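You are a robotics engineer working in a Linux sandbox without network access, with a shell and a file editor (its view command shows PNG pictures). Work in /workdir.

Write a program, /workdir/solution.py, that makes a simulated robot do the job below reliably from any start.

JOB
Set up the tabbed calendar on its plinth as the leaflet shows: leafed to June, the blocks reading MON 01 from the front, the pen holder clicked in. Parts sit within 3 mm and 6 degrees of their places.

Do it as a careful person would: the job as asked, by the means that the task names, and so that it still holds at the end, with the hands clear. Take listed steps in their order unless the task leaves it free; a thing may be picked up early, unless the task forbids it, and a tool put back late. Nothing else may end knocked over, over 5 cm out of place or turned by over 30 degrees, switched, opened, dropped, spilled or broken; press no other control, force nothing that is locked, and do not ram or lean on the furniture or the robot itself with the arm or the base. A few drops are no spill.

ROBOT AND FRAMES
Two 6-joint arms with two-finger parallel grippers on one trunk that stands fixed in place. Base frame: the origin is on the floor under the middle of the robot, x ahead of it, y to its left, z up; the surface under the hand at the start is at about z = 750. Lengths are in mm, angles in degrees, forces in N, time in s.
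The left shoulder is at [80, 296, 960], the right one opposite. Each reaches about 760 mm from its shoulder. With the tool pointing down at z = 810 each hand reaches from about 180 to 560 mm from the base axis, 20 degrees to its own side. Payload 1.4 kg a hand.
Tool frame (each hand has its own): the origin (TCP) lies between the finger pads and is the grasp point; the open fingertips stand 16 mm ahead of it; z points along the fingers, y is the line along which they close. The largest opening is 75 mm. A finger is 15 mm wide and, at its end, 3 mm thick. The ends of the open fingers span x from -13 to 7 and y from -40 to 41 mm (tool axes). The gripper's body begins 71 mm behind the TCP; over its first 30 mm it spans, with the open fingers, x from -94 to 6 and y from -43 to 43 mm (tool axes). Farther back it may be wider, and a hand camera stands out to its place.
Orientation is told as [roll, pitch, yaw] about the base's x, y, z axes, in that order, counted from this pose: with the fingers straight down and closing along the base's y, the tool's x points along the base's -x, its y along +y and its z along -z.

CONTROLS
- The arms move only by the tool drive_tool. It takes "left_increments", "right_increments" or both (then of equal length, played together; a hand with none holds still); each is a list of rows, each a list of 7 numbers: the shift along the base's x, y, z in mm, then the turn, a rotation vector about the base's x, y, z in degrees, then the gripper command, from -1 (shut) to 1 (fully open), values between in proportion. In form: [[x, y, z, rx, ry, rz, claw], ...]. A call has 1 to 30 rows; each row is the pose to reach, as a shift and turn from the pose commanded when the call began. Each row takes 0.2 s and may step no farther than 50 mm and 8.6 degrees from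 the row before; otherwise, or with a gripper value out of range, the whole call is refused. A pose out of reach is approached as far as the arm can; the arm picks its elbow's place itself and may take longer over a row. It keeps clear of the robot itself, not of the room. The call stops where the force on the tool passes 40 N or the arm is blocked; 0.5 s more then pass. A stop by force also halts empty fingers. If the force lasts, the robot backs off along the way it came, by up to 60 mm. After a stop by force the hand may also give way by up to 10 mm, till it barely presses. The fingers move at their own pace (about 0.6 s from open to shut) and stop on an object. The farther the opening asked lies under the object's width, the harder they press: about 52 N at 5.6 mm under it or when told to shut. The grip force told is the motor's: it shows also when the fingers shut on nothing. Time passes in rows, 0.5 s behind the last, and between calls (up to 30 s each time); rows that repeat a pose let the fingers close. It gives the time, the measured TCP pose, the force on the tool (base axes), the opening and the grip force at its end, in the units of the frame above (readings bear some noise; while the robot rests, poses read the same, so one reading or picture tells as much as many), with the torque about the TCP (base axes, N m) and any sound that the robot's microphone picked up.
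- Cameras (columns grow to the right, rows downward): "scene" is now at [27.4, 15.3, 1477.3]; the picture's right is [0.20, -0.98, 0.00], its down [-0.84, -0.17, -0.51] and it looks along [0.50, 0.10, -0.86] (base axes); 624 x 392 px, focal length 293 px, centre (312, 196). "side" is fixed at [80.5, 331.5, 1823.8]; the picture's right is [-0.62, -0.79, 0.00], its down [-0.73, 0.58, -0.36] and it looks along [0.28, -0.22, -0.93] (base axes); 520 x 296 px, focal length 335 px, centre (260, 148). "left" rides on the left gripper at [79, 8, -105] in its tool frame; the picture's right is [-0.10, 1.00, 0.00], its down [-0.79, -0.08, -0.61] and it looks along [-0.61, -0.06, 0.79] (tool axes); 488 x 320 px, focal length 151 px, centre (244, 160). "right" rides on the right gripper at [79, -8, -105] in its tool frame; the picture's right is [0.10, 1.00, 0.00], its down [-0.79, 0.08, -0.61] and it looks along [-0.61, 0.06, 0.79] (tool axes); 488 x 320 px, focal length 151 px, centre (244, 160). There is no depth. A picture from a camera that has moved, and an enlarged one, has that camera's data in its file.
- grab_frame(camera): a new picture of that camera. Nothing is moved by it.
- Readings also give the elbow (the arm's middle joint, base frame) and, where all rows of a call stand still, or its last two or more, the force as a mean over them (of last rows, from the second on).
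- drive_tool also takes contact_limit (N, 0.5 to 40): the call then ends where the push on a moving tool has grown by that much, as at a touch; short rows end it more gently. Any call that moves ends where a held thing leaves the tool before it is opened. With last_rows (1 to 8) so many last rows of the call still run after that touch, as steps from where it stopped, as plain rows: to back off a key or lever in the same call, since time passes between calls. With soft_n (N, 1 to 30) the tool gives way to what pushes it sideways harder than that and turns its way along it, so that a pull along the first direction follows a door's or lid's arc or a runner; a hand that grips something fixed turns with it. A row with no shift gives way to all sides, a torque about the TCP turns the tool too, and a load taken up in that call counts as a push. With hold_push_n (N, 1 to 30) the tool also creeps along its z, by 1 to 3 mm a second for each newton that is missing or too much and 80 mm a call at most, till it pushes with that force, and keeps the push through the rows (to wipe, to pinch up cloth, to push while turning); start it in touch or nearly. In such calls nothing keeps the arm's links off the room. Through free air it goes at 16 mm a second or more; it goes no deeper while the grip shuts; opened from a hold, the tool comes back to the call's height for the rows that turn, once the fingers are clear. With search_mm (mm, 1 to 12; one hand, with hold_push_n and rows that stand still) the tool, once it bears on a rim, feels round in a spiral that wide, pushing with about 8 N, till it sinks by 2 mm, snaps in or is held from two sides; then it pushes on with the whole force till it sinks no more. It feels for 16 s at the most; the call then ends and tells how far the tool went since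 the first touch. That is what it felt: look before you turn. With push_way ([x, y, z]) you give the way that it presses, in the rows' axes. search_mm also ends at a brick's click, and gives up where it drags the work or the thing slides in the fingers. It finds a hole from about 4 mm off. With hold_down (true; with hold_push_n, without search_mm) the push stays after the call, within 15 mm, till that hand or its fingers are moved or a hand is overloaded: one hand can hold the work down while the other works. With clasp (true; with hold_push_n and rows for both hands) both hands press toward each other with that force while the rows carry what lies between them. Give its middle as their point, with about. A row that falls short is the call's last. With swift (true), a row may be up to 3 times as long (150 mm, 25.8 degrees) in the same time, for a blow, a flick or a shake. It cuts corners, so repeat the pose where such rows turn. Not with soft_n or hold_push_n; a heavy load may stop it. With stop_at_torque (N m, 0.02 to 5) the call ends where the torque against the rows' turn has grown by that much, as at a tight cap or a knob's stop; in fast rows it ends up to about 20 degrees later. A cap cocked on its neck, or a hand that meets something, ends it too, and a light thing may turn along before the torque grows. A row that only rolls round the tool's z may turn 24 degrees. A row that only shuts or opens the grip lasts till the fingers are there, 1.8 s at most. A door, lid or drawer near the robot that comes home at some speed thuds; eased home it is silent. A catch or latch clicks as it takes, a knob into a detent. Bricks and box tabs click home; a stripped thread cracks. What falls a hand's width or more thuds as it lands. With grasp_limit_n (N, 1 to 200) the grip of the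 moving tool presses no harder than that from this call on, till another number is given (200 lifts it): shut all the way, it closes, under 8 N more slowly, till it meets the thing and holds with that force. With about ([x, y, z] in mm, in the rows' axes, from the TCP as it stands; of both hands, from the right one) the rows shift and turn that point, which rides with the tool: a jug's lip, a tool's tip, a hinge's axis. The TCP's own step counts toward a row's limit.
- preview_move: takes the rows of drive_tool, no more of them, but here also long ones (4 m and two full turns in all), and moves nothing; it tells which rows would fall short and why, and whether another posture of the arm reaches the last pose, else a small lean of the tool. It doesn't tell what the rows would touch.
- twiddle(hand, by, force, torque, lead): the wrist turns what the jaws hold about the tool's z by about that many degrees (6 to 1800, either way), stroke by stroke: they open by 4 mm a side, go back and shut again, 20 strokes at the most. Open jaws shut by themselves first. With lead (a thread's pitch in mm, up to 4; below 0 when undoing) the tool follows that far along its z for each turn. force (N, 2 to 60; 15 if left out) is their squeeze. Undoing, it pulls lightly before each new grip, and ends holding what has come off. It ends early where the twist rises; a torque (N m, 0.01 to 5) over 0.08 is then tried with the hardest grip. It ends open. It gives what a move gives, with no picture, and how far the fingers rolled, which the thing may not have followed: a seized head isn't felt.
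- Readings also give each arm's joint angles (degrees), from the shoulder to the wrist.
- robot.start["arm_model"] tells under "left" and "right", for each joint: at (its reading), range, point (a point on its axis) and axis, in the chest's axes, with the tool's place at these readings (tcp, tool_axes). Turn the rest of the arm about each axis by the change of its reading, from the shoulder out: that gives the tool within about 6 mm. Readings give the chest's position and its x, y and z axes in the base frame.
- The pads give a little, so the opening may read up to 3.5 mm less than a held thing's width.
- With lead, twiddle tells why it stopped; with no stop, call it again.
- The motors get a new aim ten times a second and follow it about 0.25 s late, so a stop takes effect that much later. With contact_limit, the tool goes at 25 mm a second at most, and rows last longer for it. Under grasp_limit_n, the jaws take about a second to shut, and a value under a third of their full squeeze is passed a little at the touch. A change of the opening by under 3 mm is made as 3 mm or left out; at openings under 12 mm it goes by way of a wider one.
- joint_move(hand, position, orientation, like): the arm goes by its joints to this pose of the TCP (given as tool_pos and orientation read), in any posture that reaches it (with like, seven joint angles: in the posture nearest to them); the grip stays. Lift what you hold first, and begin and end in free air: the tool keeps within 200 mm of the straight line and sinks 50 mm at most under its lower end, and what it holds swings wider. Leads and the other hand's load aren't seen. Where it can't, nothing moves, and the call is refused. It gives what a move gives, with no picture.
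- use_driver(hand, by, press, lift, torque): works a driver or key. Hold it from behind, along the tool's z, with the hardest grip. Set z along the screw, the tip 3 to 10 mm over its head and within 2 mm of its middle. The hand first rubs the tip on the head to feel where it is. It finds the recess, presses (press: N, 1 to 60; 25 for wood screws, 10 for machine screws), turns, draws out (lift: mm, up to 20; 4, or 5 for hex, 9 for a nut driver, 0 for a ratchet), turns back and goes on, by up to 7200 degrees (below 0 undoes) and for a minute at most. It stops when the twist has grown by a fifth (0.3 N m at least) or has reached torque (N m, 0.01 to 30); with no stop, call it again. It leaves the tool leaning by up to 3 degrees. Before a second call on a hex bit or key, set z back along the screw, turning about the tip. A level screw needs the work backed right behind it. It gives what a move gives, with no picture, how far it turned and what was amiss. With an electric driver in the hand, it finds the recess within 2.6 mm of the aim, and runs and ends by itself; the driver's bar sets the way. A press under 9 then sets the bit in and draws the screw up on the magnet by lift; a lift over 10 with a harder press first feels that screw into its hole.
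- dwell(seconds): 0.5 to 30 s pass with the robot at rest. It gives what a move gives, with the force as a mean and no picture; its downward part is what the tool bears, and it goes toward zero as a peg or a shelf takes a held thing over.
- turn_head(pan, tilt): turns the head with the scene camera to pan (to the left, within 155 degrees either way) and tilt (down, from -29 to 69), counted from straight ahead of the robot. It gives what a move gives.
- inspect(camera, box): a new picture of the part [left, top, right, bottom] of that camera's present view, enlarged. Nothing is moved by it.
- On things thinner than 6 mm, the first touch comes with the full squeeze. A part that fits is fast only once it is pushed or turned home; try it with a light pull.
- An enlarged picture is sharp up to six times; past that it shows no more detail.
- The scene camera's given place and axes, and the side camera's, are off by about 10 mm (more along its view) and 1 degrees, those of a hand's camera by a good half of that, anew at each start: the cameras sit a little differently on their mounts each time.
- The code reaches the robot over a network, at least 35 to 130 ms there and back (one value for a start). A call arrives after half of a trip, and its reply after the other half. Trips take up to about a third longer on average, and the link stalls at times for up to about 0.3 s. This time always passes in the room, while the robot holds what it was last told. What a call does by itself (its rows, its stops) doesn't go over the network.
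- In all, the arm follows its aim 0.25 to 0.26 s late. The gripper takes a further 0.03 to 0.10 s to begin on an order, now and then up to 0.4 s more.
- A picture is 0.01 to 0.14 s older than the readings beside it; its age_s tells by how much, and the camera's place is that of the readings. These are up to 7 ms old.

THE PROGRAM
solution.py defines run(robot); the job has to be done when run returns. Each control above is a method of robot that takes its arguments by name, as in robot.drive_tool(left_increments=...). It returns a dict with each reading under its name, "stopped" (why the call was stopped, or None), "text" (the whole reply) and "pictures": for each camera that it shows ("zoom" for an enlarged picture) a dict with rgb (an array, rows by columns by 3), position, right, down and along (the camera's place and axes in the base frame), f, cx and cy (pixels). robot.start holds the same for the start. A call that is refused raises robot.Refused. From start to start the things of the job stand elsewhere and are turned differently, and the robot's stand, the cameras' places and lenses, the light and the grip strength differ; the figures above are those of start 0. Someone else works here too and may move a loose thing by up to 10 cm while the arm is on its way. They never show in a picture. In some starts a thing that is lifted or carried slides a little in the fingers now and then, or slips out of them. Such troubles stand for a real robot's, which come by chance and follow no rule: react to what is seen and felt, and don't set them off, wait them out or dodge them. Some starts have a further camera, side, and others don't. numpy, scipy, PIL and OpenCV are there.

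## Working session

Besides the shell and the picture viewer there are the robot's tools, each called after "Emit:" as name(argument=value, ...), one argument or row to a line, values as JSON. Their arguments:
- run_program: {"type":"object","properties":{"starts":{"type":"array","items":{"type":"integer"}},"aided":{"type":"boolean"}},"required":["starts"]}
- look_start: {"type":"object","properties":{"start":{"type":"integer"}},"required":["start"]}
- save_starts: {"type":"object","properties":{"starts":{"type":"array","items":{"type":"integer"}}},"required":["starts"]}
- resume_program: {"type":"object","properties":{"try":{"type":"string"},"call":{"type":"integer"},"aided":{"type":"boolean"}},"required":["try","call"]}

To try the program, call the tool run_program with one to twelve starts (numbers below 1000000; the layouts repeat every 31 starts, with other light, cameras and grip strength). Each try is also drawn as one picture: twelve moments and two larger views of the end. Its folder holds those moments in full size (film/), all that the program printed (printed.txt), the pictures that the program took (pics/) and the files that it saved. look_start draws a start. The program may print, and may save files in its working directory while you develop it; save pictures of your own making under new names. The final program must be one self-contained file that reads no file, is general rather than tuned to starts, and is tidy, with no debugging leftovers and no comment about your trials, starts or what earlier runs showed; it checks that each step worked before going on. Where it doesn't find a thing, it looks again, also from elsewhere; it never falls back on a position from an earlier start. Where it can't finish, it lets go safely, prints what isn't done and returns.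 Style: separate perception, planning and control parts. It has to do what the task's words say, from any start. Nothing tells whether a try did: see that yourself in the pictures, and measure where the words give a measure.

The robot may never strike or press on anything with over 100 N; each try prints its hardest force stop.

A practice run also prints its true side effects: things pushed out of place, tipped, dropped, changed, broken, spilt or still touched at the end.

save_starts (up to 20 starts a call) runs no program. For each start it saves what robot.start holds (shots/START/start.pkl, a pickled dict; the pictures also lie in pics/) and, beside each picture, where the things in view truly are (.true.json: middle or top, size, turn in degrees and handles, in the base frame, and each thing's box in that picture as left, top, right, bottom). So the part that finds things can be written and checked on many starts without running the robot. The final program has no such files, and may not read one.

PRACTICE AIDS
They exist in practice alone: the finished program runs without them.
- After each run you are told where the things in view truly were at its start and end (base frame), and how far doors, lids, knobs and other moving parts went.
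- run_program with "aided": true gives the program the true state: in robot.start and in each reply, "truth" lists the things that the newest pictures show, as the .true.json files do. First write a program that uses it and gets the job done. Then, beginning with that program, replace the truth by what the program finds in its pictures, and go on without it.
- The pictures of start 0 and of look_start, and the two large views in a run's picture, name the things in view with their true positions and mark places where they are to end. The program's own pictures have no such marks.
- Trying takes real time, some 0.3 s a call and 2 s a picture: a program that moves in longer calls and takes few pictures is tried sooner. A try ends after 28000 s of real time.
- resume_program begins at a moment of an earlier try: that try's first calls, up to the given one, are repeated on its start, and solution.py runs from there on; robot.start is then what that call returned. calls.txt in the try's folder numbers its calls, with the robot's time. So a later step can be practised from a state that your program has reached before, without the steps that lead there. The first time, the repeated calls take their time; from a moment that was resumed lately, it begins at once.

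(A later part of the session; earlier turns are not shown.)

```bash
cd /workdir && cat src/plans.py
```

```text
from room import *
# ======================================================================
# Planning: where things stand, and how the hands take and move them
# ======================================================================


class Layout(Room):
    """The poses of the things on the desk, kept together with the room that they take up."""

    def __init__(self):
        super().__init__()
        self.poses, self.bases = {}, {}

    def __getitem__(self, name):
        return self.poses[name]

    def note(self, name, frame):
        """Notes a thing's pose; what stands on it moves along."""
        riders = {each: frame @ inverse(self[name]) @ self[each] for each, base in self.bases.items() if base == name}
        self.poses[name] = frame
        self.put(name, frame, *SHAPES[name])
        if name in SEATS:
            self.bases[name] = self.base_under(frame)
        elif name == "calendar" and tilt_of(frame) > 45:
            self.bases[name] = "plinth"
            self.add(name, frame @ BACK_BOARD, BACK_BOARD_BOX)
        elif name == "calendar":
            self.bases[name] = "pad"
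            self.put("riser", frame, *SHAPES["riser"])
        for each, moved in riders.items():
            self.note(each, moved)

    def note_taken(self, name):
        self.remove(name)
        self.bases.pop(name, None)

    def base_under(self, frame):
        for base in {"plinth", "rack"} & self.poses.keys():
            if (np.abs(place_of(inverse(self[base]) @ frame)) < np.subtract(SHAPES[base][0][1], 5))[:2].all():
                return base
        return "pad"

    def on_plinth(self, name):
        """A thing's pose in the plinth's frame."""
        return inverse(self["plinth"]) @ self[name]

    def corners(self, *names):
        """The corners of each box of these things."""
        return [transform(frame, box_corners(-half, half)) for name in names for frame, half in self.groups.get(name, ())]

    def seat(self, name):
        return self["plinth"] @ SEATS[name]

    def note_pad(self, frame):
        """Also closes the desk round the pad: the leaflet behind it, and the odds and ends beside it."""
        self.poses["pad"] = frame
        self.put("desk", frame, ([-1500, -900, -700], [1500, 900, 0]))
        self.put("surroundings", frame, ([-1500, 205, 0], [1500, 900, 40]), ([500, -170, 0], [1500, 900, 45]),
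                 ([-900, -70, 0], [-650, 900, 325]))
        self.put("leaflet", frame @ offset(0, 175, -5) @ pose(rx(-25)), ([-220, 0, 0], [270, 200, 340]))


def balls_of(name, grip, spacing=20):
    """A thing as balls in the tool frame, when the tool has this pose in the thing's frame."""
    return moved_balls(inverse(grip), np.concatenate([surface_balls(*box, spacing) for box in SHAPES[name]]))


def tent_balls(grip):
    """The same for the calendar with its back board swung out."""
    return np.r_[balls_of("calendar", grip), moved_balls(inverse(grip) @ BACK_BOARD, surface_balls(*BACK_BOARD_BOX, 20))]


def tip_at(rotation, place):
    return pose(rotation, place - rotation @ FINGERTIP)


FOOT_OPENING = 58.0
FOOT_POSTURES = [(slant, dip) for dip in (30, 35, 39, 43) for slant in (32, 24)]


def foot_grip(slant, dip=0.0):
    """The left hand on the calendar's lower edge, coming so many degrees from its left and from above."""
    return tip_at(rz(25 - slant) @ rx(-dip) @ rz(-25) @ axes_from(Y, -Z), np.array([-80, FOOT + 19, -4.4]))


def foot_approach(slant, dip):
    """From the front, till the lower finger is under the edge that overhangs the riser; then up."""
    under = shifted(foot_grip(slant, dip), [0, 6 - 0.4 * dip, -23.5]) @ offset(y=-FOOT_OPENING / 2)
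    return [shifted(under, way * rz(-slant) @ Y + up * Z) for way, up in ((-45, 60), (-28, 0), (0, 0), (15, 60), (15, 145))]


def ring_grip(x=10.0, y=-2.0, z=-1.0, slant=50.0, lean=35.0):
    """The right hand on the calendar's rings, coming from the right; x, y and z place its fingertips."""
    return tip_at(rx(lean) @ rz(-slant) @ axes_from(-Y, Z), np.array([x, y, z]))


RING_LOOKS = (ring_grip(20, -50, -3, 15, 85) @ offset(z=-150), ring_grip(125, -60, 85))
RING_APPROACH = (ring_grip(50, 35, 60), ring_grip(30, 40, 20), ring_grip(10, 25))


def handover_poses():
    """Poses of the calendar in which the left hand may offer it."""
    for roll, height, y, x, yaw in itertools.product((20, 35), (960, 1000), (50, 0, 100), (460, 420, 380), (-130, -140, -120)):
        yield pose(rz(yaw) @ ry(roll), [x, y, height]) @ offset(y=85)


def leaf_pose(month, posture, angle, beside=0.0):
    """The shut fingers behind a month's tab, in the standing calendar's frame, with its leaf at this angle."""
    side = 1 - 2 * (month % 2)
    yaw, pitch = (np.interp(angle, (5, 80), ends) for ends in zip(posture, (30, 15)))
    rotation = STANDING[:3, :3].T @ axes_from(rz(-side * yaw) @ ry(-side * pitch) @ X * -side, side * Z)
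    touch = [np.interp(angle, (0, 50, 90, 166), values)
             for values in ((4.5, 4.5, -22, -23), (0, 5 * side, 5 * side, 0), (-4, -4, -2, -2))]
    tab = rx(-angle) @ [side * (TAB_END - 1 + beside), tab_corners(month)[:, 1].mean(), 2]
    return pose(rotation, tab - rotation @ touch)


def leaf_stroke(month, posture):
    """The hand's poses for turning one leaf: ready, beside the tab, behind it, over the top and away."""
    behind = np.degrees(10 / tab_corners(month)[:, 1].mean())
    steps = [(22, 45), (behind, 28), *((angle, 0) for angle in np.r_[behind, 4:198:8]), (180, 45)]
    return [leaf_pose(month, posture, *step) for step in steps]


LEAF_POSTURES = [(yaw, pitch) for pitch in (22, 29, 36) for yaw in (35, 45, 25, 15)]


def nudge_touches(way):
    """Poses of the shut fingers, in the standing calendar's frame, that touch it for a push along way."""
    spot = transform(STANDING, [-way[0] * HALF_WIDTH, -122, -1] if way[0] else [0, -150, FRONT_FACE])
    for pitch, yaw, side in itertools.product((25, 35, 45, 55), (0, 15, -15, 30, -30), [-way[0]] if way[0] else (1, -1)):
        sine, cosine = np.sin(np.radians(pitch)), np.cos(np.radians(pitch))
        rotation = axes_from(cosine * rz(yaw) @ way - sine * Z, side * Z)
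        yield inverse(STANDING) @ tip_at(rotation, spot - 3 * sine * way)


def nudge_stroke(touch, way):
    """The hand's poses for such a push: ready, before the touch, and touching."""
    along = STANDING[:3, :3].T @ np.array([way, Z]).T
    return [shifted(touch, along @ step) for step in ((-55, 40), (-8, 0), (0, 0))]


def rib_grip(way, lean):
    """A fingertip in each of the plinth's grooves."""
    depth = RECESS_DEPTH - 8 * np.sin(np.radians(abs(lean)))
    return tip_at(ry(lean) @ rz(way) @ TOOL_DOWN, GROOVES.mean(0) * Y - depth * Z)


RIB_GRIPS = [rib_grip(way, lean) for lean in (0, 9, -9, 16, -16) for way in (0, 180)]


def plinth_ways(layout):
    """Ways to turn the plinth toward the robot, as lists of its poses; the fuller turns come first.

    It is turned where it stands if there is room, else drawn from under the calendar and turned in the air.
    """
    start, pad = layout["plinth"], layout["pad"]
    body = balls_of("plinth", np.eye(4))
    askew = abs(wrap(yaw_of(start) - yaw_of(pad)))

    def free(frames):
        return all(min(layout.gaps(moved_balls(frame, body), ("plinth", "desk")).values()) > 6 for frame in frames)

    def raised(frame):
        """Up, and toward the robot where nothing stands in the way."""
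        rises = ([shifted(frame, share * (62 * Z - back * pad[:3, 1])) for share in (0.1, 0.4, 0.7, 1)] for back in (35, 15, 0))
        return next(filter(free, rises), [None])[-1]

    slides = (shifted(start, right * pad[:3, 0]) for right in range(0, 70, 10))
    slid = next((frame for frame in slides if raised(frame) is not None), None)
    rise = None if slid is None else [shifted(start, 6 * Z), shifted(slid, 6 * Z), raised(slid)]
    for short, y, x, sign in itertools.product((0, 5, 20, 45, 80), (25, 5, -15, -40), (37, 15, 60), (1, -1)):
        end = pad @ pose(rz(sign * short), [x, y, PLINTH_TOP - PAD_TOP])
        if short < askew - 4 and free([end]):
            low = [shifted(nudged(start, share * difference(end, start)), 6 * Z) for share in np.linspace(0, 1, 7)]
            if free(low[1:]):
                yield [*low, end]
            angle, above = wrap(yaw_of(end) - yaw_of(start)), raised(end)
            for whole in (angle, angle - 360 * np.sign(angle)) if rise and above is not None else ():
                turning = [pose(rz(yaw_of(start) + part), transform(pad, [35, min(y - 25, -15), 80])) for part in np.linspace(0, whole, 9)]
                yield [*rise, *turning, above, shifted(end, 6 * Z), end]


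def plan_plinth_turn(layout, arms):
    """The arm, its grip and the plinth's poses on the way, or None."""
    def suits(arm, grip, frames):
        return arm.merit([frame @ grip for frame in frames], FULL_OPENING, ("plinth",), spare=3, gap=5) >= 1

    start = layout["plinth"]
    holds = [(arm, grip) for grip in RIB_GRIPS for arm in arms if suits(arm, grip, [start, shifted(start, 25 * Z)])]
    return next(((arm, grip, way) for way in plinth_ways(layout) for arm, grip in holds if suits(arm, grip, way[::-1])), None)


# Leafing draws the calendar to the left and to the front, so it is set down a little to the right and behind.
SETTING = offset(2.6, 0.6) @ STANDING
CALENDAR_FEET = np.array([[x, FOOT, -3] for x in (-70, 70)] + [transform(BACK_BOARD, [0, FOOT - HINGE[1], -3])])
CALENDAR_WAIST = np.array([[x, FOOT / 2, 0] for x in (-50, 50)])


def setting_error(calendar, points):
    """How far (mm) these points of the calendar are from where it is to be set, given its pose in the plinth's frame."""
    return float(np.linalg.norm(transform(calendar, points) - transform(SETTING, points), axis=1).max())


def calendar_miss(calendar):
    """The shift that takes the calendar's middle to its place, given its pose in the plinth's frame."""
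    return (transform(STANDING, CALENDAR_WAIST) - transform(calendar, CALENDAR_WAIST)).mean(0) * [1, 1, 0]


def in_grooves(calendar):
    return bool((np.abs(transform(calendar, CALENDAR_FEET) - transform(STANDING, CALENDAR_FEET)) < [7, 6, 2.6]).all())


LOW_THINGS = ("desk", "plinth", "rack", *BLOCK_SIZES)
BLOCK_GRIPS = [tip_at(axes_from(z, y), 1.5 * z) for axis in np.eye(3) for y in (axis, -axis)
               for z in turn(np.outer(range(0, 360, 15), y)) @ np.roll(axis, 1)]
BLOCK_TWISTS = [pose(rx(lean) @ rz(yaw), abs(lean) / 2.5 * Z) for lean in (0, 15, -15) for yaw in (0, 14, -14, 28, -28)]
LEAVING_SPARE = 6.0


def hover_for(name):
    return 70.0 if name == "pen" else 45.0


def opening_for(name, grip, spare=0.0):
    width = np.abs(grip[:3, 1]) @ BLOCK_SIZES[name] if name in BLOCK_SIZES else 2 * SHAPES[name][-1][1][0]
    return min(float(width) + spare, FULL_OPENING)


def grip_merit(pilot, name, frame, grip, spare):
    """As Pilot.merit, for taking or leaving a small part in this pose; an upright hand counts for more."""
    goal = frame @ grip
    tilt = angle_between(goal[:3, 2], -Z)
    if tilt > 52 or abs(goal[2, 1]) > 0.45:
        return -9.0
    opening = opening_for(name, grip, spare)
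    merit = pilot.merit([goal, shifted(goal, hover_for(name) * Z)], opening, (name, *LOW_THINGS), spare=22, gap=18)
    if merit > 0:
        merit = min(merit, pilot.clearance(pilot.hand.joints_for(goal), opening, (name,)) / 4)
    return merit * (1 - tilt / 200)


class Move:
    """How a small part is taken and where it goes.

    grip is the hand's pose in the part's frame, once the part is turned by twist where it stands:
    a round part is only thought so, a block is turned by the closing fingers. The part ends at the
    pose end in the frame of base, which is the plinth or the pad. dips lists the ways in which it
    can be felt into its seat.
    """

    def __init__(self, name, arm, grip, twist, base, end, dips=()):
        self.name, self.arm, self.grip, self.twist = name, arm, grip, twist
        self.base, self.end, self.dips = base, end, list(dips)


def twisted(frame, twist):
    return shifted(twist @ pose(frame), place_of(frame))


def taking_spare(name, twist=np.eye(4)):
    return 16 + 0.4 * length(rotvec_of(twist)) if name in BLOCK_SIZES else 24


def resting_poses(layout, name):
    """Poses in which a block may be put down on the pad for a new grip, the upright ones first."""
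    spots = transform(layout["pad"], [[x, y, 15] for x in range(-350, 400, 40) for y in range(-110, 60, 40)])
    free = [spot for spot in spots if min(layout.gaps(np.array([[*spot, 62]]), (name, "desk")).values()) > 0]
    free.sort(key=lambda spot: length(spot - place_of(layout[name])) + 0.5 * abs(spot[0] - 400))
    for lying in [np.eye(3), rx(90), rx(-90)] + ([] if name == "weekday" else [ry(90), ry(-90)]):
        for spot, yaw in itertools.product(free[:7:3], range(0, 360, 30)):
            yield pose(rz(yaw) @ lying, spot)


def dip_poses(name, end, way):
    """A part's poses, in the plinth's frame, for feeling it into its seat by drawing it this way.

    It is tilted so that its foremost corner is lowest: over the seat, dipped in, drawn against the walls, and set upright.
    """
    if name in BLOCK_SIZES:
        corner, slope, above = BLOCK_SIZES[name] / 2 * (way - Z), 4.3 / BLOCK_SIZES[name] * way, 0
    else:
        corner, slope, above = PEG_RADIUS * way, 0.26 * way, PEG_LENGTH / 2 + 0.5
    tilted, home = turn(np.degrees(np.cross(Z, slope))), place_of(end) + corner + above * Z
    return [pose(rotation @ end[:3, :3], home + ahead * unit(way) + up * Z - rotation @ corner)
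            for rotation, ahead, up in ((tilted, -7, 11), (tilted, -7, 0.5), (tilted, 5, 0), (np.eye(3), 3.5, 0))]


def drawing_way(dip):
    return unit((place_of(dip[2]) - place_of(dip[1])) * [1, 1, 0])


def lowest_height(name, frame):
    if name == "holder":
        return float(frame[2, 3] - PEG_RADIUS * length(frame[:2, 2]))
    return float(transform(frame, box_corners(*SHAPES[name][0]))[:, 2].min())


def plan_dips(layout, arm, name, end, grip):
    """The ways in which a part can be felt into its seat in this grip. The holder is held best across the pads."""
    across = unit((end @ grip)[:3, 1] * [1, 1, 0])
    across *= -np.sign(across @ [-0.3, 1, 0])
    ways = np.array([[-1, -1, 0], [1, -1, 0], [-1, 1, 0], [1, 1, 0]]) if name in BLOCK_SIZES else [
        rz(angle) @ across for angle in (0, 180, 90, -90)]
    for dip in (dip_poses(name, end, way) for way in ways):
        if all(grip_merit(arm, name, layout["plinth"] @ frame, grip, 0) > 0.2 for frame in dip[1:3]):
            yield dip


def in_a_pocket(frame):
    return any(length(place_of(frame) - place_of(SEATS[name])) < 5 for name in POCKETS)


def plan_block_move(layout, arms, name):
    """A block's next move: into its pocket, or onto the pad where no one grip does for both ends."""
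    def usable(frame, holds, spare, least):
        merits = {(arm, k): grip_merit(arm, name, frame, BLOCK_GRIPS[k], spare) for arm, k in holds}
        return {hold: merit for hold, merit in merits.items() if merit > least}

    def shared(first, second):
        return max((hold for hold in first if hold in second), key=lambda hold: min(first[hold], second[hold]), default=None)

    every = list(itertools.product(arms, range(len(BLOCK_GRIPS))))
    seating = usable(layout.seat(name), every, LEAVING_SPARE, 0)
    seating = {(arm, k): merit for (arm, k), merit in seating.items()
               if any(plan_dips(layout, arm, name, SEATS[name], BLOCK_GRIPS[k]))}
    twists = BLOCK_TWISTS[:1] if in_a_pocket(layout.on_plinth(name)) else BLOCK_TWISTS
    for least, twist in itertools.product((0.35, 0.0), twists):
        end = {hold: merit for hold, merit in seating.items() if merit > least}
        start = end and usable(twisted(layout[name], twist), every, taking_spare(name, twist), least)
        if hold := shared(start, end):
            arm, grip = hold[0], BLOCK_GRIPS[hold[1]]
            return Move(name, arm, grip, twist, "plinth", SEATS[name], plan_dips(layout, arm, name, SEATS[name], grip))
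        for stop in resting_poses(layout, name) if start else ():
            hold = shared(start, usable(stop, start, taking_spare(name), least))
            if hold and (tilt_of(layout[name]) - tilt_of(stop) > 45 or usable(stop, end, taking_spare(name), least)):
                return Move(name, hold[0], BLOCK_GRIPS[hold[1]], twist, "pad", inverse(layout["pad"]) @ stop)
    return None


def plan_rod_move(layout, arms, name):
    """The move of the holder or the pen into its seat. An upright hand sees and holds them best."""
    def ranked_twists(arm, frame, grip):
        twists = [pose(turn(angle * frame[:3, 2])) for angle in range(0, 360, 15)]
        merits = [grip_merit(arm, name, twisted(frame, twist), grip, taking_spare(name)) for twist in twists]
        return sorted(zip(merits, twists), key=lambda each: -each[0])

    options = []
    for tilt, arm in itertools.product((0, -8, -15, -22, -30, -37, -45, 15, 30, 45), arms):
        rotation = ry(tilt) @ TOOL_DOWN
        grip = pose(rotation, {"holder": 33, "pen": 92}[name] * Z - rotation @ [-4, 0, 4])
        first, twist = ranked_twists(arm, layout[name], grip)[0]
        options += [(min(first, second, 0.4) - abs(tilt) / 150, arm, grip, twist, twisted(SEATS[name], last))
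                    for second, last in ranked_twists(arm, layout.seat(name), grip)[:6] if min(first, second) > 0]
    for _, arm, grip, twist, end in sorted(options, key=lambda each: -each[0]):
        move = Move(name, arm, grip, twist, "plinth", end, plan_dips(layout, arm, name, end, grip) if name == "holder" else ())
        if move.dips or name == "pen":
            return move
    return None


def sits_in_seat(name, frame):
    """Whether a part, given in the plinth's frame, is where it belongs. The pen leans as it will."""
    shift, angle = {"holder": (5, 3.5), "pen": (6, 9)}.get(name, (3.2, 6.5))
    turned = length(rotvec_of(frame)) if name in BLOCK_SIZES else tilt_of(frame)
    return length(place_of(frame) - place_of(SEATS[name])) < shift and turned < angle
```

```bash
cd /workdir && cat src/parts.py src/geometry.py
```

```text
from vision import *
# ======================================================================
# The parts: their sizes, and edge models of them
# ======================================================================
PAD_TOP = 755.0
PLINTH_TOP = 773.0

# Plinth frame: origin in the middle of its top, x to its right, y to its back.
PLINTH_LOW, PLINTH_HIGH = np.array([-162.5, -90, -18]), np.array([162.5, 90, 0])
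PLINTH_CORNERS = box_corners(PLINTH_LOW, PLINTH_HIGH)
RECESS_DEPTH = 5.0
GROOVES = np.array([[-17.6, -8.1, 0], [-17.6, 72.0, 0]])
GROOVE_SIZE = np.array([268.8, 11.6])
POCKETS = {"weekday": np.array([-79.6, -62.4, 0]), "white": np.array([-22.7, -62.4, 0]),
           "red": np.array([18.3, -62.4, 0])}
HOLE = np.array([134.1, -53.4, 0])

# Block frames: origin in the middle, z up; the weekday block reads MON from -y.
BLOCK_SIZES = {"weekday": np.array([62.0, 30, 30]), "white": np.full(3, 30.0), "red": np.full(3, 30.0)}
BEVELS = {"weekday": 0.9, "white": 0.2, "red": 0.9}

# Calendar frame: origin in the middle of the ring axis, x to the right, y from foot to rings,
# z out of the front page.
HALF_WIDTH, FOOT, PAGE_FOOT = 109.0, -171.4, -138.5
TAB_END, TAB_PITCH, TAB_HEIGHT = 133.0, 21.43, 20.1
EAR_END, EAR_TOP = 128.5, -144.5
FRONT_FACE, BACK_FACE = -1.8, -7.0
HINGE, SPREAD = np.array([0, -8, -4.4]), 27.7
CALENDAR_BOX = ([-TAB_END, FOOT, BACK_FACE], [TAB_END, 7, 5])
BACK_BOARD_BOX = ([-TAB_END, FOOT - HINGE[1], -8], [TAB_END, 0, 1])
BACK_BOARD = offset(*HINGE) @ pose(rx(SPREAD))
STANDING = offset(*GROOVES[0] - [0, 0.2, RECESS_DEPTH]) @ pose(rx(90 - SPREAD / 2)) @ offset(0, -FOOT, 3)
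TENT_CORNERS = np.r_[box_corners(*CALENDAR_BOX), transform(BACK_BOARD, box_corners(*BACK_BOARD_BOX))]
JUNE = 5
TAB_COLOURS = np.array([[48, 98, 175], [118, 68, 160], [52, 142, 92],
                        [205, 168, 42], [215, 105, 52], [178, 48, 55]], float)

# Holder, pen and rack frames: origin in the middle of the underside, z up.
SHAPES = {"plinth": [(PLINTH_LOW, PLINTH_HIGH)], "calendar": [CALENDAR_BOX],
          "riser": [([-80, -140, -45], [80, -25, BACK_FACE - 1])],
          "rack": [([-55, -25, 0], [55, 25, 34])],
          "holder": [([-12, -12, 0], [12, 12, 14]), ([-9, -9, 14], [9, 9, 56])],
          "pen": [([-5, -5, 0], [5, 5, 134])],
          **{name: [(-size / 2, size / 2)] for name, size in BLOCK_SIZES.items()}}

PEG_RADIUS, PEG_LENGTH, BORE_DEPTH = 5.0, 10.0, 40.0
RACK_PLACES = {"holder": offset(-28, 0, 24), "pen": offset(30, 0, 5)}
SUNK_LENGTHS = {("holder", "rack"): 10, ("holder", "plinth"): 10, ("pen", "rack"): 36, ("pen", "plinth"): 50}
ROD_PLAY = {("holder", "rack"): (1, 1, 0.7, 0.7, 0.7, 0.1), ("holder", "plinth"): (0.5, 0.5, 0.5, 3, 3, 0.1),
            ("pen", "rack"): (1, 1, 0.7, 2, 2, 0.1), ("pen", "plinth"): (0.8, 0.8, 0.5, 3, 3, 0.1)}

# Where the loose parts are to end, in the plinth's frame.
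SEATS = {**{name: offset(*pocket + 9.3 * Z) for name, pocket in POCKETS.items()},
         "holder": offset(*HOLE - PEG_LENGTH * Z), "pen": offset(*HOLE + 6 * Z)}

PAD_CORNERS = np.array([[-430.0, -160, 0], [430, -160, 0], [430, 160, 0], [-430, 160, 0]])
PAD_THICKNESS = 5.0
PATCHES = {"pad": Patch([0, 0, 0], [860, 320], [-0.135, -0.045, -0.55], [0.06, 0.07, 0.3]),
           "plinth": Patch([0, 0, 0], [325, 180], [0.23, -0.15, -0.7], [0.08, 0.09, 0.35]),
           "calendar": Patch([0, -155, 0], [218, 33], [-0.35, 0.45, -0.8], [0.14, 0.14, 0.3]),
           "rack": Patch([0, 0, 26], [110, 54], [0.19, -0.34, -0.45], [0.08, 0.1, 0.35]),
           "weekday": Patch([0, 0, 7], [62, 36], [-0.045, 0.06, -1.35], [0.06, 0.06, 0.35]),
           "white": Patch([0, 0, 15], [28, 28], [-0.03, 0.045, 0.25], [0.05, 0.05, 0.14]),
           "red": Patch([0, 0, 8], [32, 32], [0.9, 0, -0.8], [0.25, 0.15, 0.4])}

PAD_TINT = unit([-1, -0.7, -0.9])
WOOD_TINT = unit([1, -1, 0])
BOARD_TINT = unit([-1, -0.2, 1.2])


def chroma(colour):
    return unit(colour - np.mean(colour, -1, keepdims=True))


def pad_edges():
    """The pad's outline against the desk; in front, that is its lower edge."""
    edges = Edges(25)
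    for k, inward in enumerate((Y, -X, -Y, X)):
        edges.rim(PAD_CORNERS[[k, (k + 1) % 4]] - (k == 0) * PAD_THICKNESS * Z, Z, inward, PAD_TINT)
    return edges


def add_recess(edges, centre, size):
    """The rim of a rectangular recess, and the foot of each wall that can be seen."""
    corners = centre + np.array([[-1, -1, 0], [1, -1, 0], [1, 1, 0], [-1, 1, 0]]) * np.r_[size, 0] / 2
    for k, wall in enumerate((Y, -X, -Y, X)):
        a, b = corners[k], corners[(k + 1) % 4]
        sunk = 2.2 * wall - 4.7 * Z
        edges.line(a, b, (Z, wall), wall - Z, DARKER, trim=1.5)
        edges.line(a, b, (Z, -wall), wall, DARKER, trim=1.5)
        edges.line(a + sunk, b + sunk, (wall - 0.15 * Z, (size[1 - k % 2] - 2) * Z - 5 * wall), Z, DARKER, trim=2.5)


def plinth_edges(piece):
    edges = Edges(piece).box(PLINTH_LOW, PLINTH_HIGH, WOOD_TINT, crease=DARKER)
    for groove in GROOVES:
        add_recess(edges, groove, GROOVE_SIZE)
    for name, pocket in POCKETS.items():
        add_recess(edges, pocket, BLOCK_SIZES[name][:2] + [3.5, 4.2])
    return edges.add(Edges().ring(-0.8, 5.5, DARKER, count=10), offset(*HOLE))


def page_height(month, y):
    return 1 + (3.7 - 0.42 * month) * y / PAGE_FOOT


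def tab_corners(month):
    """The corners of a month's tab (January is 0) while its leaf lies on the front board."""
    side = 1 - 2 * (month % 2)
    low = PAGE_FOOT + month // 2 * TAB_PITCH
    corners = np.array([[HALF_WIDTH, low, 0], [TAB_END, low, 0],
                        [TAB_END, low + TAB_HEIGHT, 0], [HALF_WIDTH, low + TAB_HEIGHT, 0]]) * [side, 1, 1]
    corners[:, 2] = page_height(month, corners[:, 1])
    return corners


def calendar_edges(first_month=0):
    """The front of the calendar, with the leaves from this month on."""
    edges = Edges(15)
    span = np.array([-X, X]) * HALF_WIDTH
    edges.line(*span + [0, FOOT, FRONT_FACE], (Z, Y), Y, BOARD_TINT)
    edges.line(*span + [0, FOOT, FRONT_FACE], (Z, -Y), Y, BOARD_TINT)
    if first_month == 0:
        edges.rim(span + Z, Z, -Y, LIGHTER)
        edges.rim(span + [0, -74.7, 3.0], Z, Y, LIGHTER)
        edges.rim([[-100, -99.6, 3.7], [-3, -99.6, 3.7]], Z, -Y, LIGHTER)
        edges.rim([[1, -86.0, 3.3], [105, -86.0, 3.3]], Z, -Y, LIGHTER)
    for month in range(first_month, 12):
        corners = tab_corners(month)
        for k in range(4):
            a, b = corners[k], corners[(k + 1) % 4]
            edges.rim([a, b], Z, unit(corners.mean(0) - (a + b) / 2), chroma(TAB_COLOURS[month % 6]))
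    return edges


def ear_edges():
    """The left ear of the back board, in that board's frame."""
    corners = np.array([[-HALF_WIDTH, EAR_TOP, 0], [-EAR_END, EAR_TOP, 0], [-EAR_END, FOOT, 0], [-60, FOOT, 0]]) - HINGE[1] * Y
    edges = Edges(7)
    for k, inward in enumerate((-Y, X, Y)):
        edges.rim(corners[k:k + 2], Z, inward, BOARD_TINT)
    return edges


def spread_of(view, calendar):
    """How far (degrees) the back board is swung out, as its left ear shows past the front board."""
    for box in (([-HALF_WIDTH, FOOT, -3], [HALF_WIDTH, 0, 0]), ([-TAB_END, PAGE_FOOT, 0], [TAB_END, 0, 4])):
        view.hide(transform(calendar, box_corners(*box)), 1)
    angles = np.arange(0, SPREAD + 3, 0.25)
    scores = rank_poses(view, ear_edges(), [calendar @ offset(*HINGE) @ pose(rx(angle)) for angle in angles], 0.7)
    return float(angles[scores.argmax()])


def tab_square(month):
    corners = tab_corners(month)
    return pose(rx(-1.5), corners.mean(0) + np.sign(corners[0, 0]) * X)


def printed_calendar(view, frame, month):
    """The calendar's front at this month, with the print that a view shows of its tabs and its page."""
    tabs = [tab_square(each) for each in range(month, 12)]
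    page = [pose(rx(-1.5), [x, y, page_height(month, y)]) for x in range(-96, 97, 16) for y in range(-126, -15, 15)]
    squares = np.array(tabs + page)
    patterns = flat_pictures(view, frame @ squares, Prints.HALF)
    grain = [cv2.cornerMinEigenVal(pattern.mean(-1), 13)[Prints.HALF, Prints.HALF] for pattern in patterns[len(tabs):]]
    chosen = [*range(len(tabs)), *len(tabs) + np.argsort(grain)[-45:]]
    model = calendar_edges(month)
    model.prints = Prints(squares[chosen], [patterns[k] for k in chosen])
    return model


def tab_shows(view, prints, frame, month):
    """Whether a month's tab, with its colour and its name, lies in front."""
    tab = prints[month:month + 1]
    likeness = max((found[2] for found in tab.matches(view, frame, 2)), default=0)
    colour = flat_pictures(view, frame @ tab.squares, Prints.HALF)[0].mean((0, 1))
    return likeness > 0.6 and chroma(colour) @ chroma(tab.patterns[0].mean((0, 1))) > 0.85


# Letters as strokes between the points of a 9 x 9 grid. A face is given by its turn from the
# block's top, its text, the height and middle of that text, and each letter's middle and width.
STROKES = {"0": "30 11 04 17 38 58 77 84 71 50 30", "1": "06 48 40,00 80", "2": "06 17 38 58 77 86 75 22 00 80",
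           "3": "07 38 58 87 86 54 34,54 83 81 50 30 01", "5": "78 18 04 35 55 84 82 71 50 30 01",
           "7": "08 88 87 54 30", "M": "00 08 18 40 78 88 80", "N": "00 08 80 88", "T": "08 88,48 40",
           "U": "08 03 11 30 50 71 83 88", "E": "88 08 00 80,04 74", "W": "08 20 48 60 88",
           "D": "00 08 48 77 84 71 40 00", "O": "30 11 04 17 38 58 77 84 71 50 30"}
SIDES = [rz(90 * k) @ rx(90) for k in range(4)]
FACES = {"weekday": [(SIDES[0], "MON", 13.6, 2.0, [(-14.7, 13.5), (0.7, 13.7), (15.6, 11.7)]),
                     (np.eye(3), "TUE", 15.6, 2.0, [(-15.4, 13.2), (-0.6, 13.0), (15.1, 12.5)]),
                     (SIDES[2], "WED", 13.6, 2.0, [(-13.7, 18.5), (1.9, 10.7), (14.9, 11.0)])],
         **{name: [(side, digit, 17.0, 2.2, [(0, 12)]) for side, digit in zip(SIDES, digits)]
            for name, digits in (("white", "0123"), ("red", "1257"))}}
BLOCK_COLOURS = {"weekday": np.array([30.0, 30, 32]), "white": np.array([210.0, 208, 200]), "red": np.array([170.0, 40, 42])}
CLEAR_READING = 0.2
BLOCK_TINTS = {"weekday": DARKER, "white": PLAIN, "red": chroma(BLOCK_COLOURS["red"])}


def block_lettering(name):
    ink = np.full(3, 25.0 if name == "white" else 210.0) - BLOCK_COLOURS[name]
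    squares, patterns = [], []
    for rotation, text, height, level, places in FACES[name]:
        face = np.zeros((8 * 31, 8 * 63), np.float32)
        for letter, (middle, width) in zip(text, places):
            for stroke in STROKES[letter].split(","):
                points = np.array([[int(x), int(y)] for x, y in stroke.split()]) / 8 - 0.5
                points = points * [width - 3, height - 3] + [31.5 + middle, 15.5 + level]
                cv2.polylines(face, [np.int32(8 * points)], False, 1, 24)
        face = cv2.GaussianBlur(cv2.resize(face, (63, 31), interpolation=cv2.INTER_AREA), (0, 0), 0.8)
        for x in (round(middle) for middle, _ in places):
            squares.append(pose(rotation) @ offset(x, 2, 15))
            patterns.append(np.float32(face[8:27, 22 + x:41 + x, None] * ink))
    return Prints(squares, patterns)


def block_symmetries(name):
    """The turns that leave a block's outline as it is; no turn comes first."""
    turns = sorted(Rotation.create_group("O").as_matrix().round(), key=np.trace, reverse=True)
    return [pose(each) for each in turns if np.allclose(np.abs(each) @ BLOCK_SIZES[name], BLOCK_SIZES[name])]


def block_edges(name, glaring=False):
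    """A bevelled block. Of two faces that show, the squarer one gives the edge between them.

    A glaring face ends at the bevel, and need not have the block's tint.
    """
    edges = Edges(6)
    for face, other in itertools.permutations(np.r_[np.eye(3), -np.eye(3)], 2):
        if face @ other == 0:
            ends = (face + other + np.outer((1, -1), np.cross(face, other))) * BLOCK_SIZES[name] / 2
            inset, tint = (BEVELS[name] * other, PLAIN) if glaring else (0.3 * (face + other), BLOCK_TINTS[name])
            edges.line(*ends - inset, (face, -other), -other, tint, trim=1.1)
            edges.line(*ends - BEVELS[name] * other, (other, face - other), -other, PLAIN, trim=1.1)
    return edges


def locate_block(view, name, guess, doubt, floor):
    """Fits a block's outline above the height floor, and reads from its lettering which way it lies.

    Gives the fit, and how strongly the lettering speaks for it.
    """
    lettering = BLOCK_LETTERING[name]

    def read(frame):
        scores = [sum(max(likeness - 0.55, -0.25) * min(facing / 0.3, 1)
                      for _, _, likeness, facing in lettering.matches(view, frame @ each, 1))
                  for each in BLOCK_SYMMETRIES[name]]
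        best = int(np.argmax(scores)) if max(scores) > scores[0] + 0.1 and max(scores) > 0.1 else 0
        prior, frame = (each @ BLOCK_SYMMETRIES[name][best] for each in (guess, frame))
        outlines = [EDGES[name], GLARING_EDGES[name]][:1 + (scores[best] > CLEAR_READING)]
        fits = [fit_pose([(view, each.above(prior, floor)), (view, lettering)], prior, doubt, (1.5, 1), frame) for each in outlines]
        return (fits[0] if fits[0].support > fits[-1].support - 0.1 else fits[-1]), scores[best]

    starts = locate(view, EDGES[name].above(guess, floor), guess, doubt), fit_pose([(view, lettering)], guess, doubt, (9, 5, 3), guess)
    return max((read(start.frame) for start in starts), key=lambda each: each[0].support + each[1] / 3)


def holder_edges():
    """The tube with its mouth and bore, and the collar with the bevel above it."""
    edges = Edges(8).tube(17, 54, 9.2, PLAIN).ring(55.4, 9.2, PLAIN).ring(53.2, 5.7, DARKER, facing=Z - 0.5 * X, count=12)
    for height, radius, upward in ((16, 9.2, 0.1), (14.1, 12.1, 0.3), (10.2, 12.1, -0.1)):
        edges.ring(height, radius, PLAIN, facing=X + upward * Z)
    return edges


def pen_edges():
    edges = Edges(10).tube(12, 59, 4.8, DARKER).tube(66, 126, 5, DARKER).ring(134, 3.3, DARKER, facing=Z - X, count=8)
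    for height, side in ((60, Z), (65, -Z)):
        edges.ring(height, 5.1, unit([1, 0.7, 0]), facing=X, side=side, count=12)
    return edges


# Tool frame. The outline of the finger on the +y side, with y counted from its pad.
FINGER_INNER = np.array([[-10.3, 0.8, 13.8], [-18.0, 0.8, 5.8], [-24.5, 0.8, -3.2],
                         [-31.6, 0.8, -15.2], [-39.3, 0.8, -27.2], [-43.0, 0.8, -33.2]])
FINGER_OUTER = np.array([[4.4, 2.5, 14.8], [4.4, 4.0, 6.8], [4.3, 5.9, -3.2], [4.6, 7.5, -13.2],
                         [4.9, 11.5, -23.2], [4.8, 15.8, -33.2], [4.7, 20.1, -43.2]])
FINGER_HULL = np.array([[5, 0, 16], [-11, 0, 16], [5, 3, 16], [5, 8, -13], [5, 28, -60],
                        [5, 0, -60], [-25, 0, -3], [-60, 0, -58], [-60, 28, -60]], float)
FINGERTIP = np.array([-3.0, 0, 16])


def finger_points(points, side, opening):
    return (points + [0, opening / 2, 0]) * [1, side, 1]


def finger_edges(opening):
    edges = Edges(6)
    for side in (1, -1):
        edges.rim(finger_points(FINGER_INNER, side, opening), [3, 0, -4], side * Y, DARKER, trim=0.3)
        edges.rim(finger_points(FINGER_OUTER, side, opening), [3, 0, -4], -side * Y, DARKER, trim=0.3)
    return edges


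EDGES = {"plinth": plinth_edges(14), "calendar": calendar_edges(0), "holder": holder_edges(), "pen": pen_edges(),
         "rack": Edges(10).box(*SHAPES["rack"][0], unit([1, 0.3, -1.2]), crease=DARKER),
         **{name: block_edges(name) for name in BLOCK_SIZES}}
FINE_PLINTH_EDGES = plinth_edges(7)
PLINTH_WITH_HOLDER = plinth_edges(7).add(EDGES["holder"], SEATS["holder"])
GLARING_EDGES = {name: block_edges(name, glaring=True) for name in BLOCK_SIZES}
BLOCK_LETTERING = {name: block_lettering(name) for name in BLOCK_SIZES}
BLOCK_SYMMETRIES = {name: block_symmetries(name) for name in BLOCK_SIZES}
PAD_EDGES = pad_edges()
# ======================================================================
# Geometry: poses are 4 x 4 matrices, lengths are mm, angles are degrees
# ======================================================================
import contextlib
import itertools
from functools import partial

import cv2
import numpy as np
from scipy.spatial.distance import cdist
from scipy.spatial.transform import Rotation

X, Y, Z = np.eye(3)
TOOL_DOWN = np.diag([-1.0, 1.0, -1.0])


def unit(v):
    v = np.asarray(v, float)
    return v / np.maximum(np.linalg.norm(v, axis=-1, keepdims=True), 1e-12)


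def length(v):
    return float(np.linalg.norm(v))


def wrap(angle, period=360.0):
    return (angle + period / 2) % period - period / 2


def turn(rotvec):
    return Rotation.from_rotvec(np.radians(rotvec)).as_matrix()


def rx(angle):
    return turn(angle * X)


def ry(angle):
    return turn(angle * Y)


def rz(angle):
    return turn(angle * Z)


def rotvec_of(rotation):
    return np.degrees(Rotation.from_matrix(rotation[:3, :3]).as_rotvec())


def angle_between(a, b):
    return float(np.degrees(np.arccos(np.clip(unit(a) @ unit(b), -1, 1))))


def nearest_rotation(matrix):
    u, _, v = np.linalg.svd(matrix)
    return u @ v


def axes_from(z, y):
    """The rotation with this z axis whose y axis lies nearest to y."""
    z = unit(z)
    y = unit(y - z * (z @ y))
    return np.column_stack([np.cross(y, z), y, z])


def pose(rotation=None, position=(0, 0, 0)):
    result = np.eye(4)
    if rotation is not None:
        result[:3, :3] = rotation[:3, :3]
    result[:3, 3] = position
    return result


def offset(x=0.0, y=0.0, z=0.0):
    return pose(None, (x, y, z))


def inverse(frame):
    return pose(frame[:3, :3].T, -frame[:3, :3].T @ frame[:3, 3])


def place_of(frame):
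    return frame[:3, 3].copy()


def yaw_of(frame):
    return float(np.degrees(np.arctan2(frame[1, 0], frame[0, 0])))


def tilt_of(frame):
    return angle_between(frame[:3, 2], Z)


def transform(frame, points):
    return np.asarray(points, float) @ frame[:3, :3].T + frame[:3, 3]


def shifted(frame, shift):
    return pose(frame, frame[:3, 3] + shift)


def levelled(frame, height):
    return pose(rz(yaw_of(frame)), [*frame[:2, 3], height])


def slid_along_sight(frame, camera, rise):
    """The pose that is so much higher and lies in the same direction from the camera."""
    sight = place_of(frame) - place_of(camera)
    return shifted(frame, sight * rise / sight[2])


def turned_about(frame, rotation, centre):
    return pose(rotation @ frame[:3, :3], centre + rotation @ (frame[:3, 3] - centre))


def nudged(frame, step):
    """The frame after a shift and a turn about its own origin, both in the outer axes."""
    return pose(turn(step[3:6]) @ frame[:3, :3], frame[:3, 3] + step[:3])


def difference(goal, start):
    """The step for which nudged(start, step) is goal."""
    return np.r_[goal[:3, 3] - start[:3, 3], rotvec_of(goal[:3, :3] @ start[:3, :3].T)]


def box_corners(low, high):
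    return np.array(list(itertools.product(*zip(low, high))), float)
```

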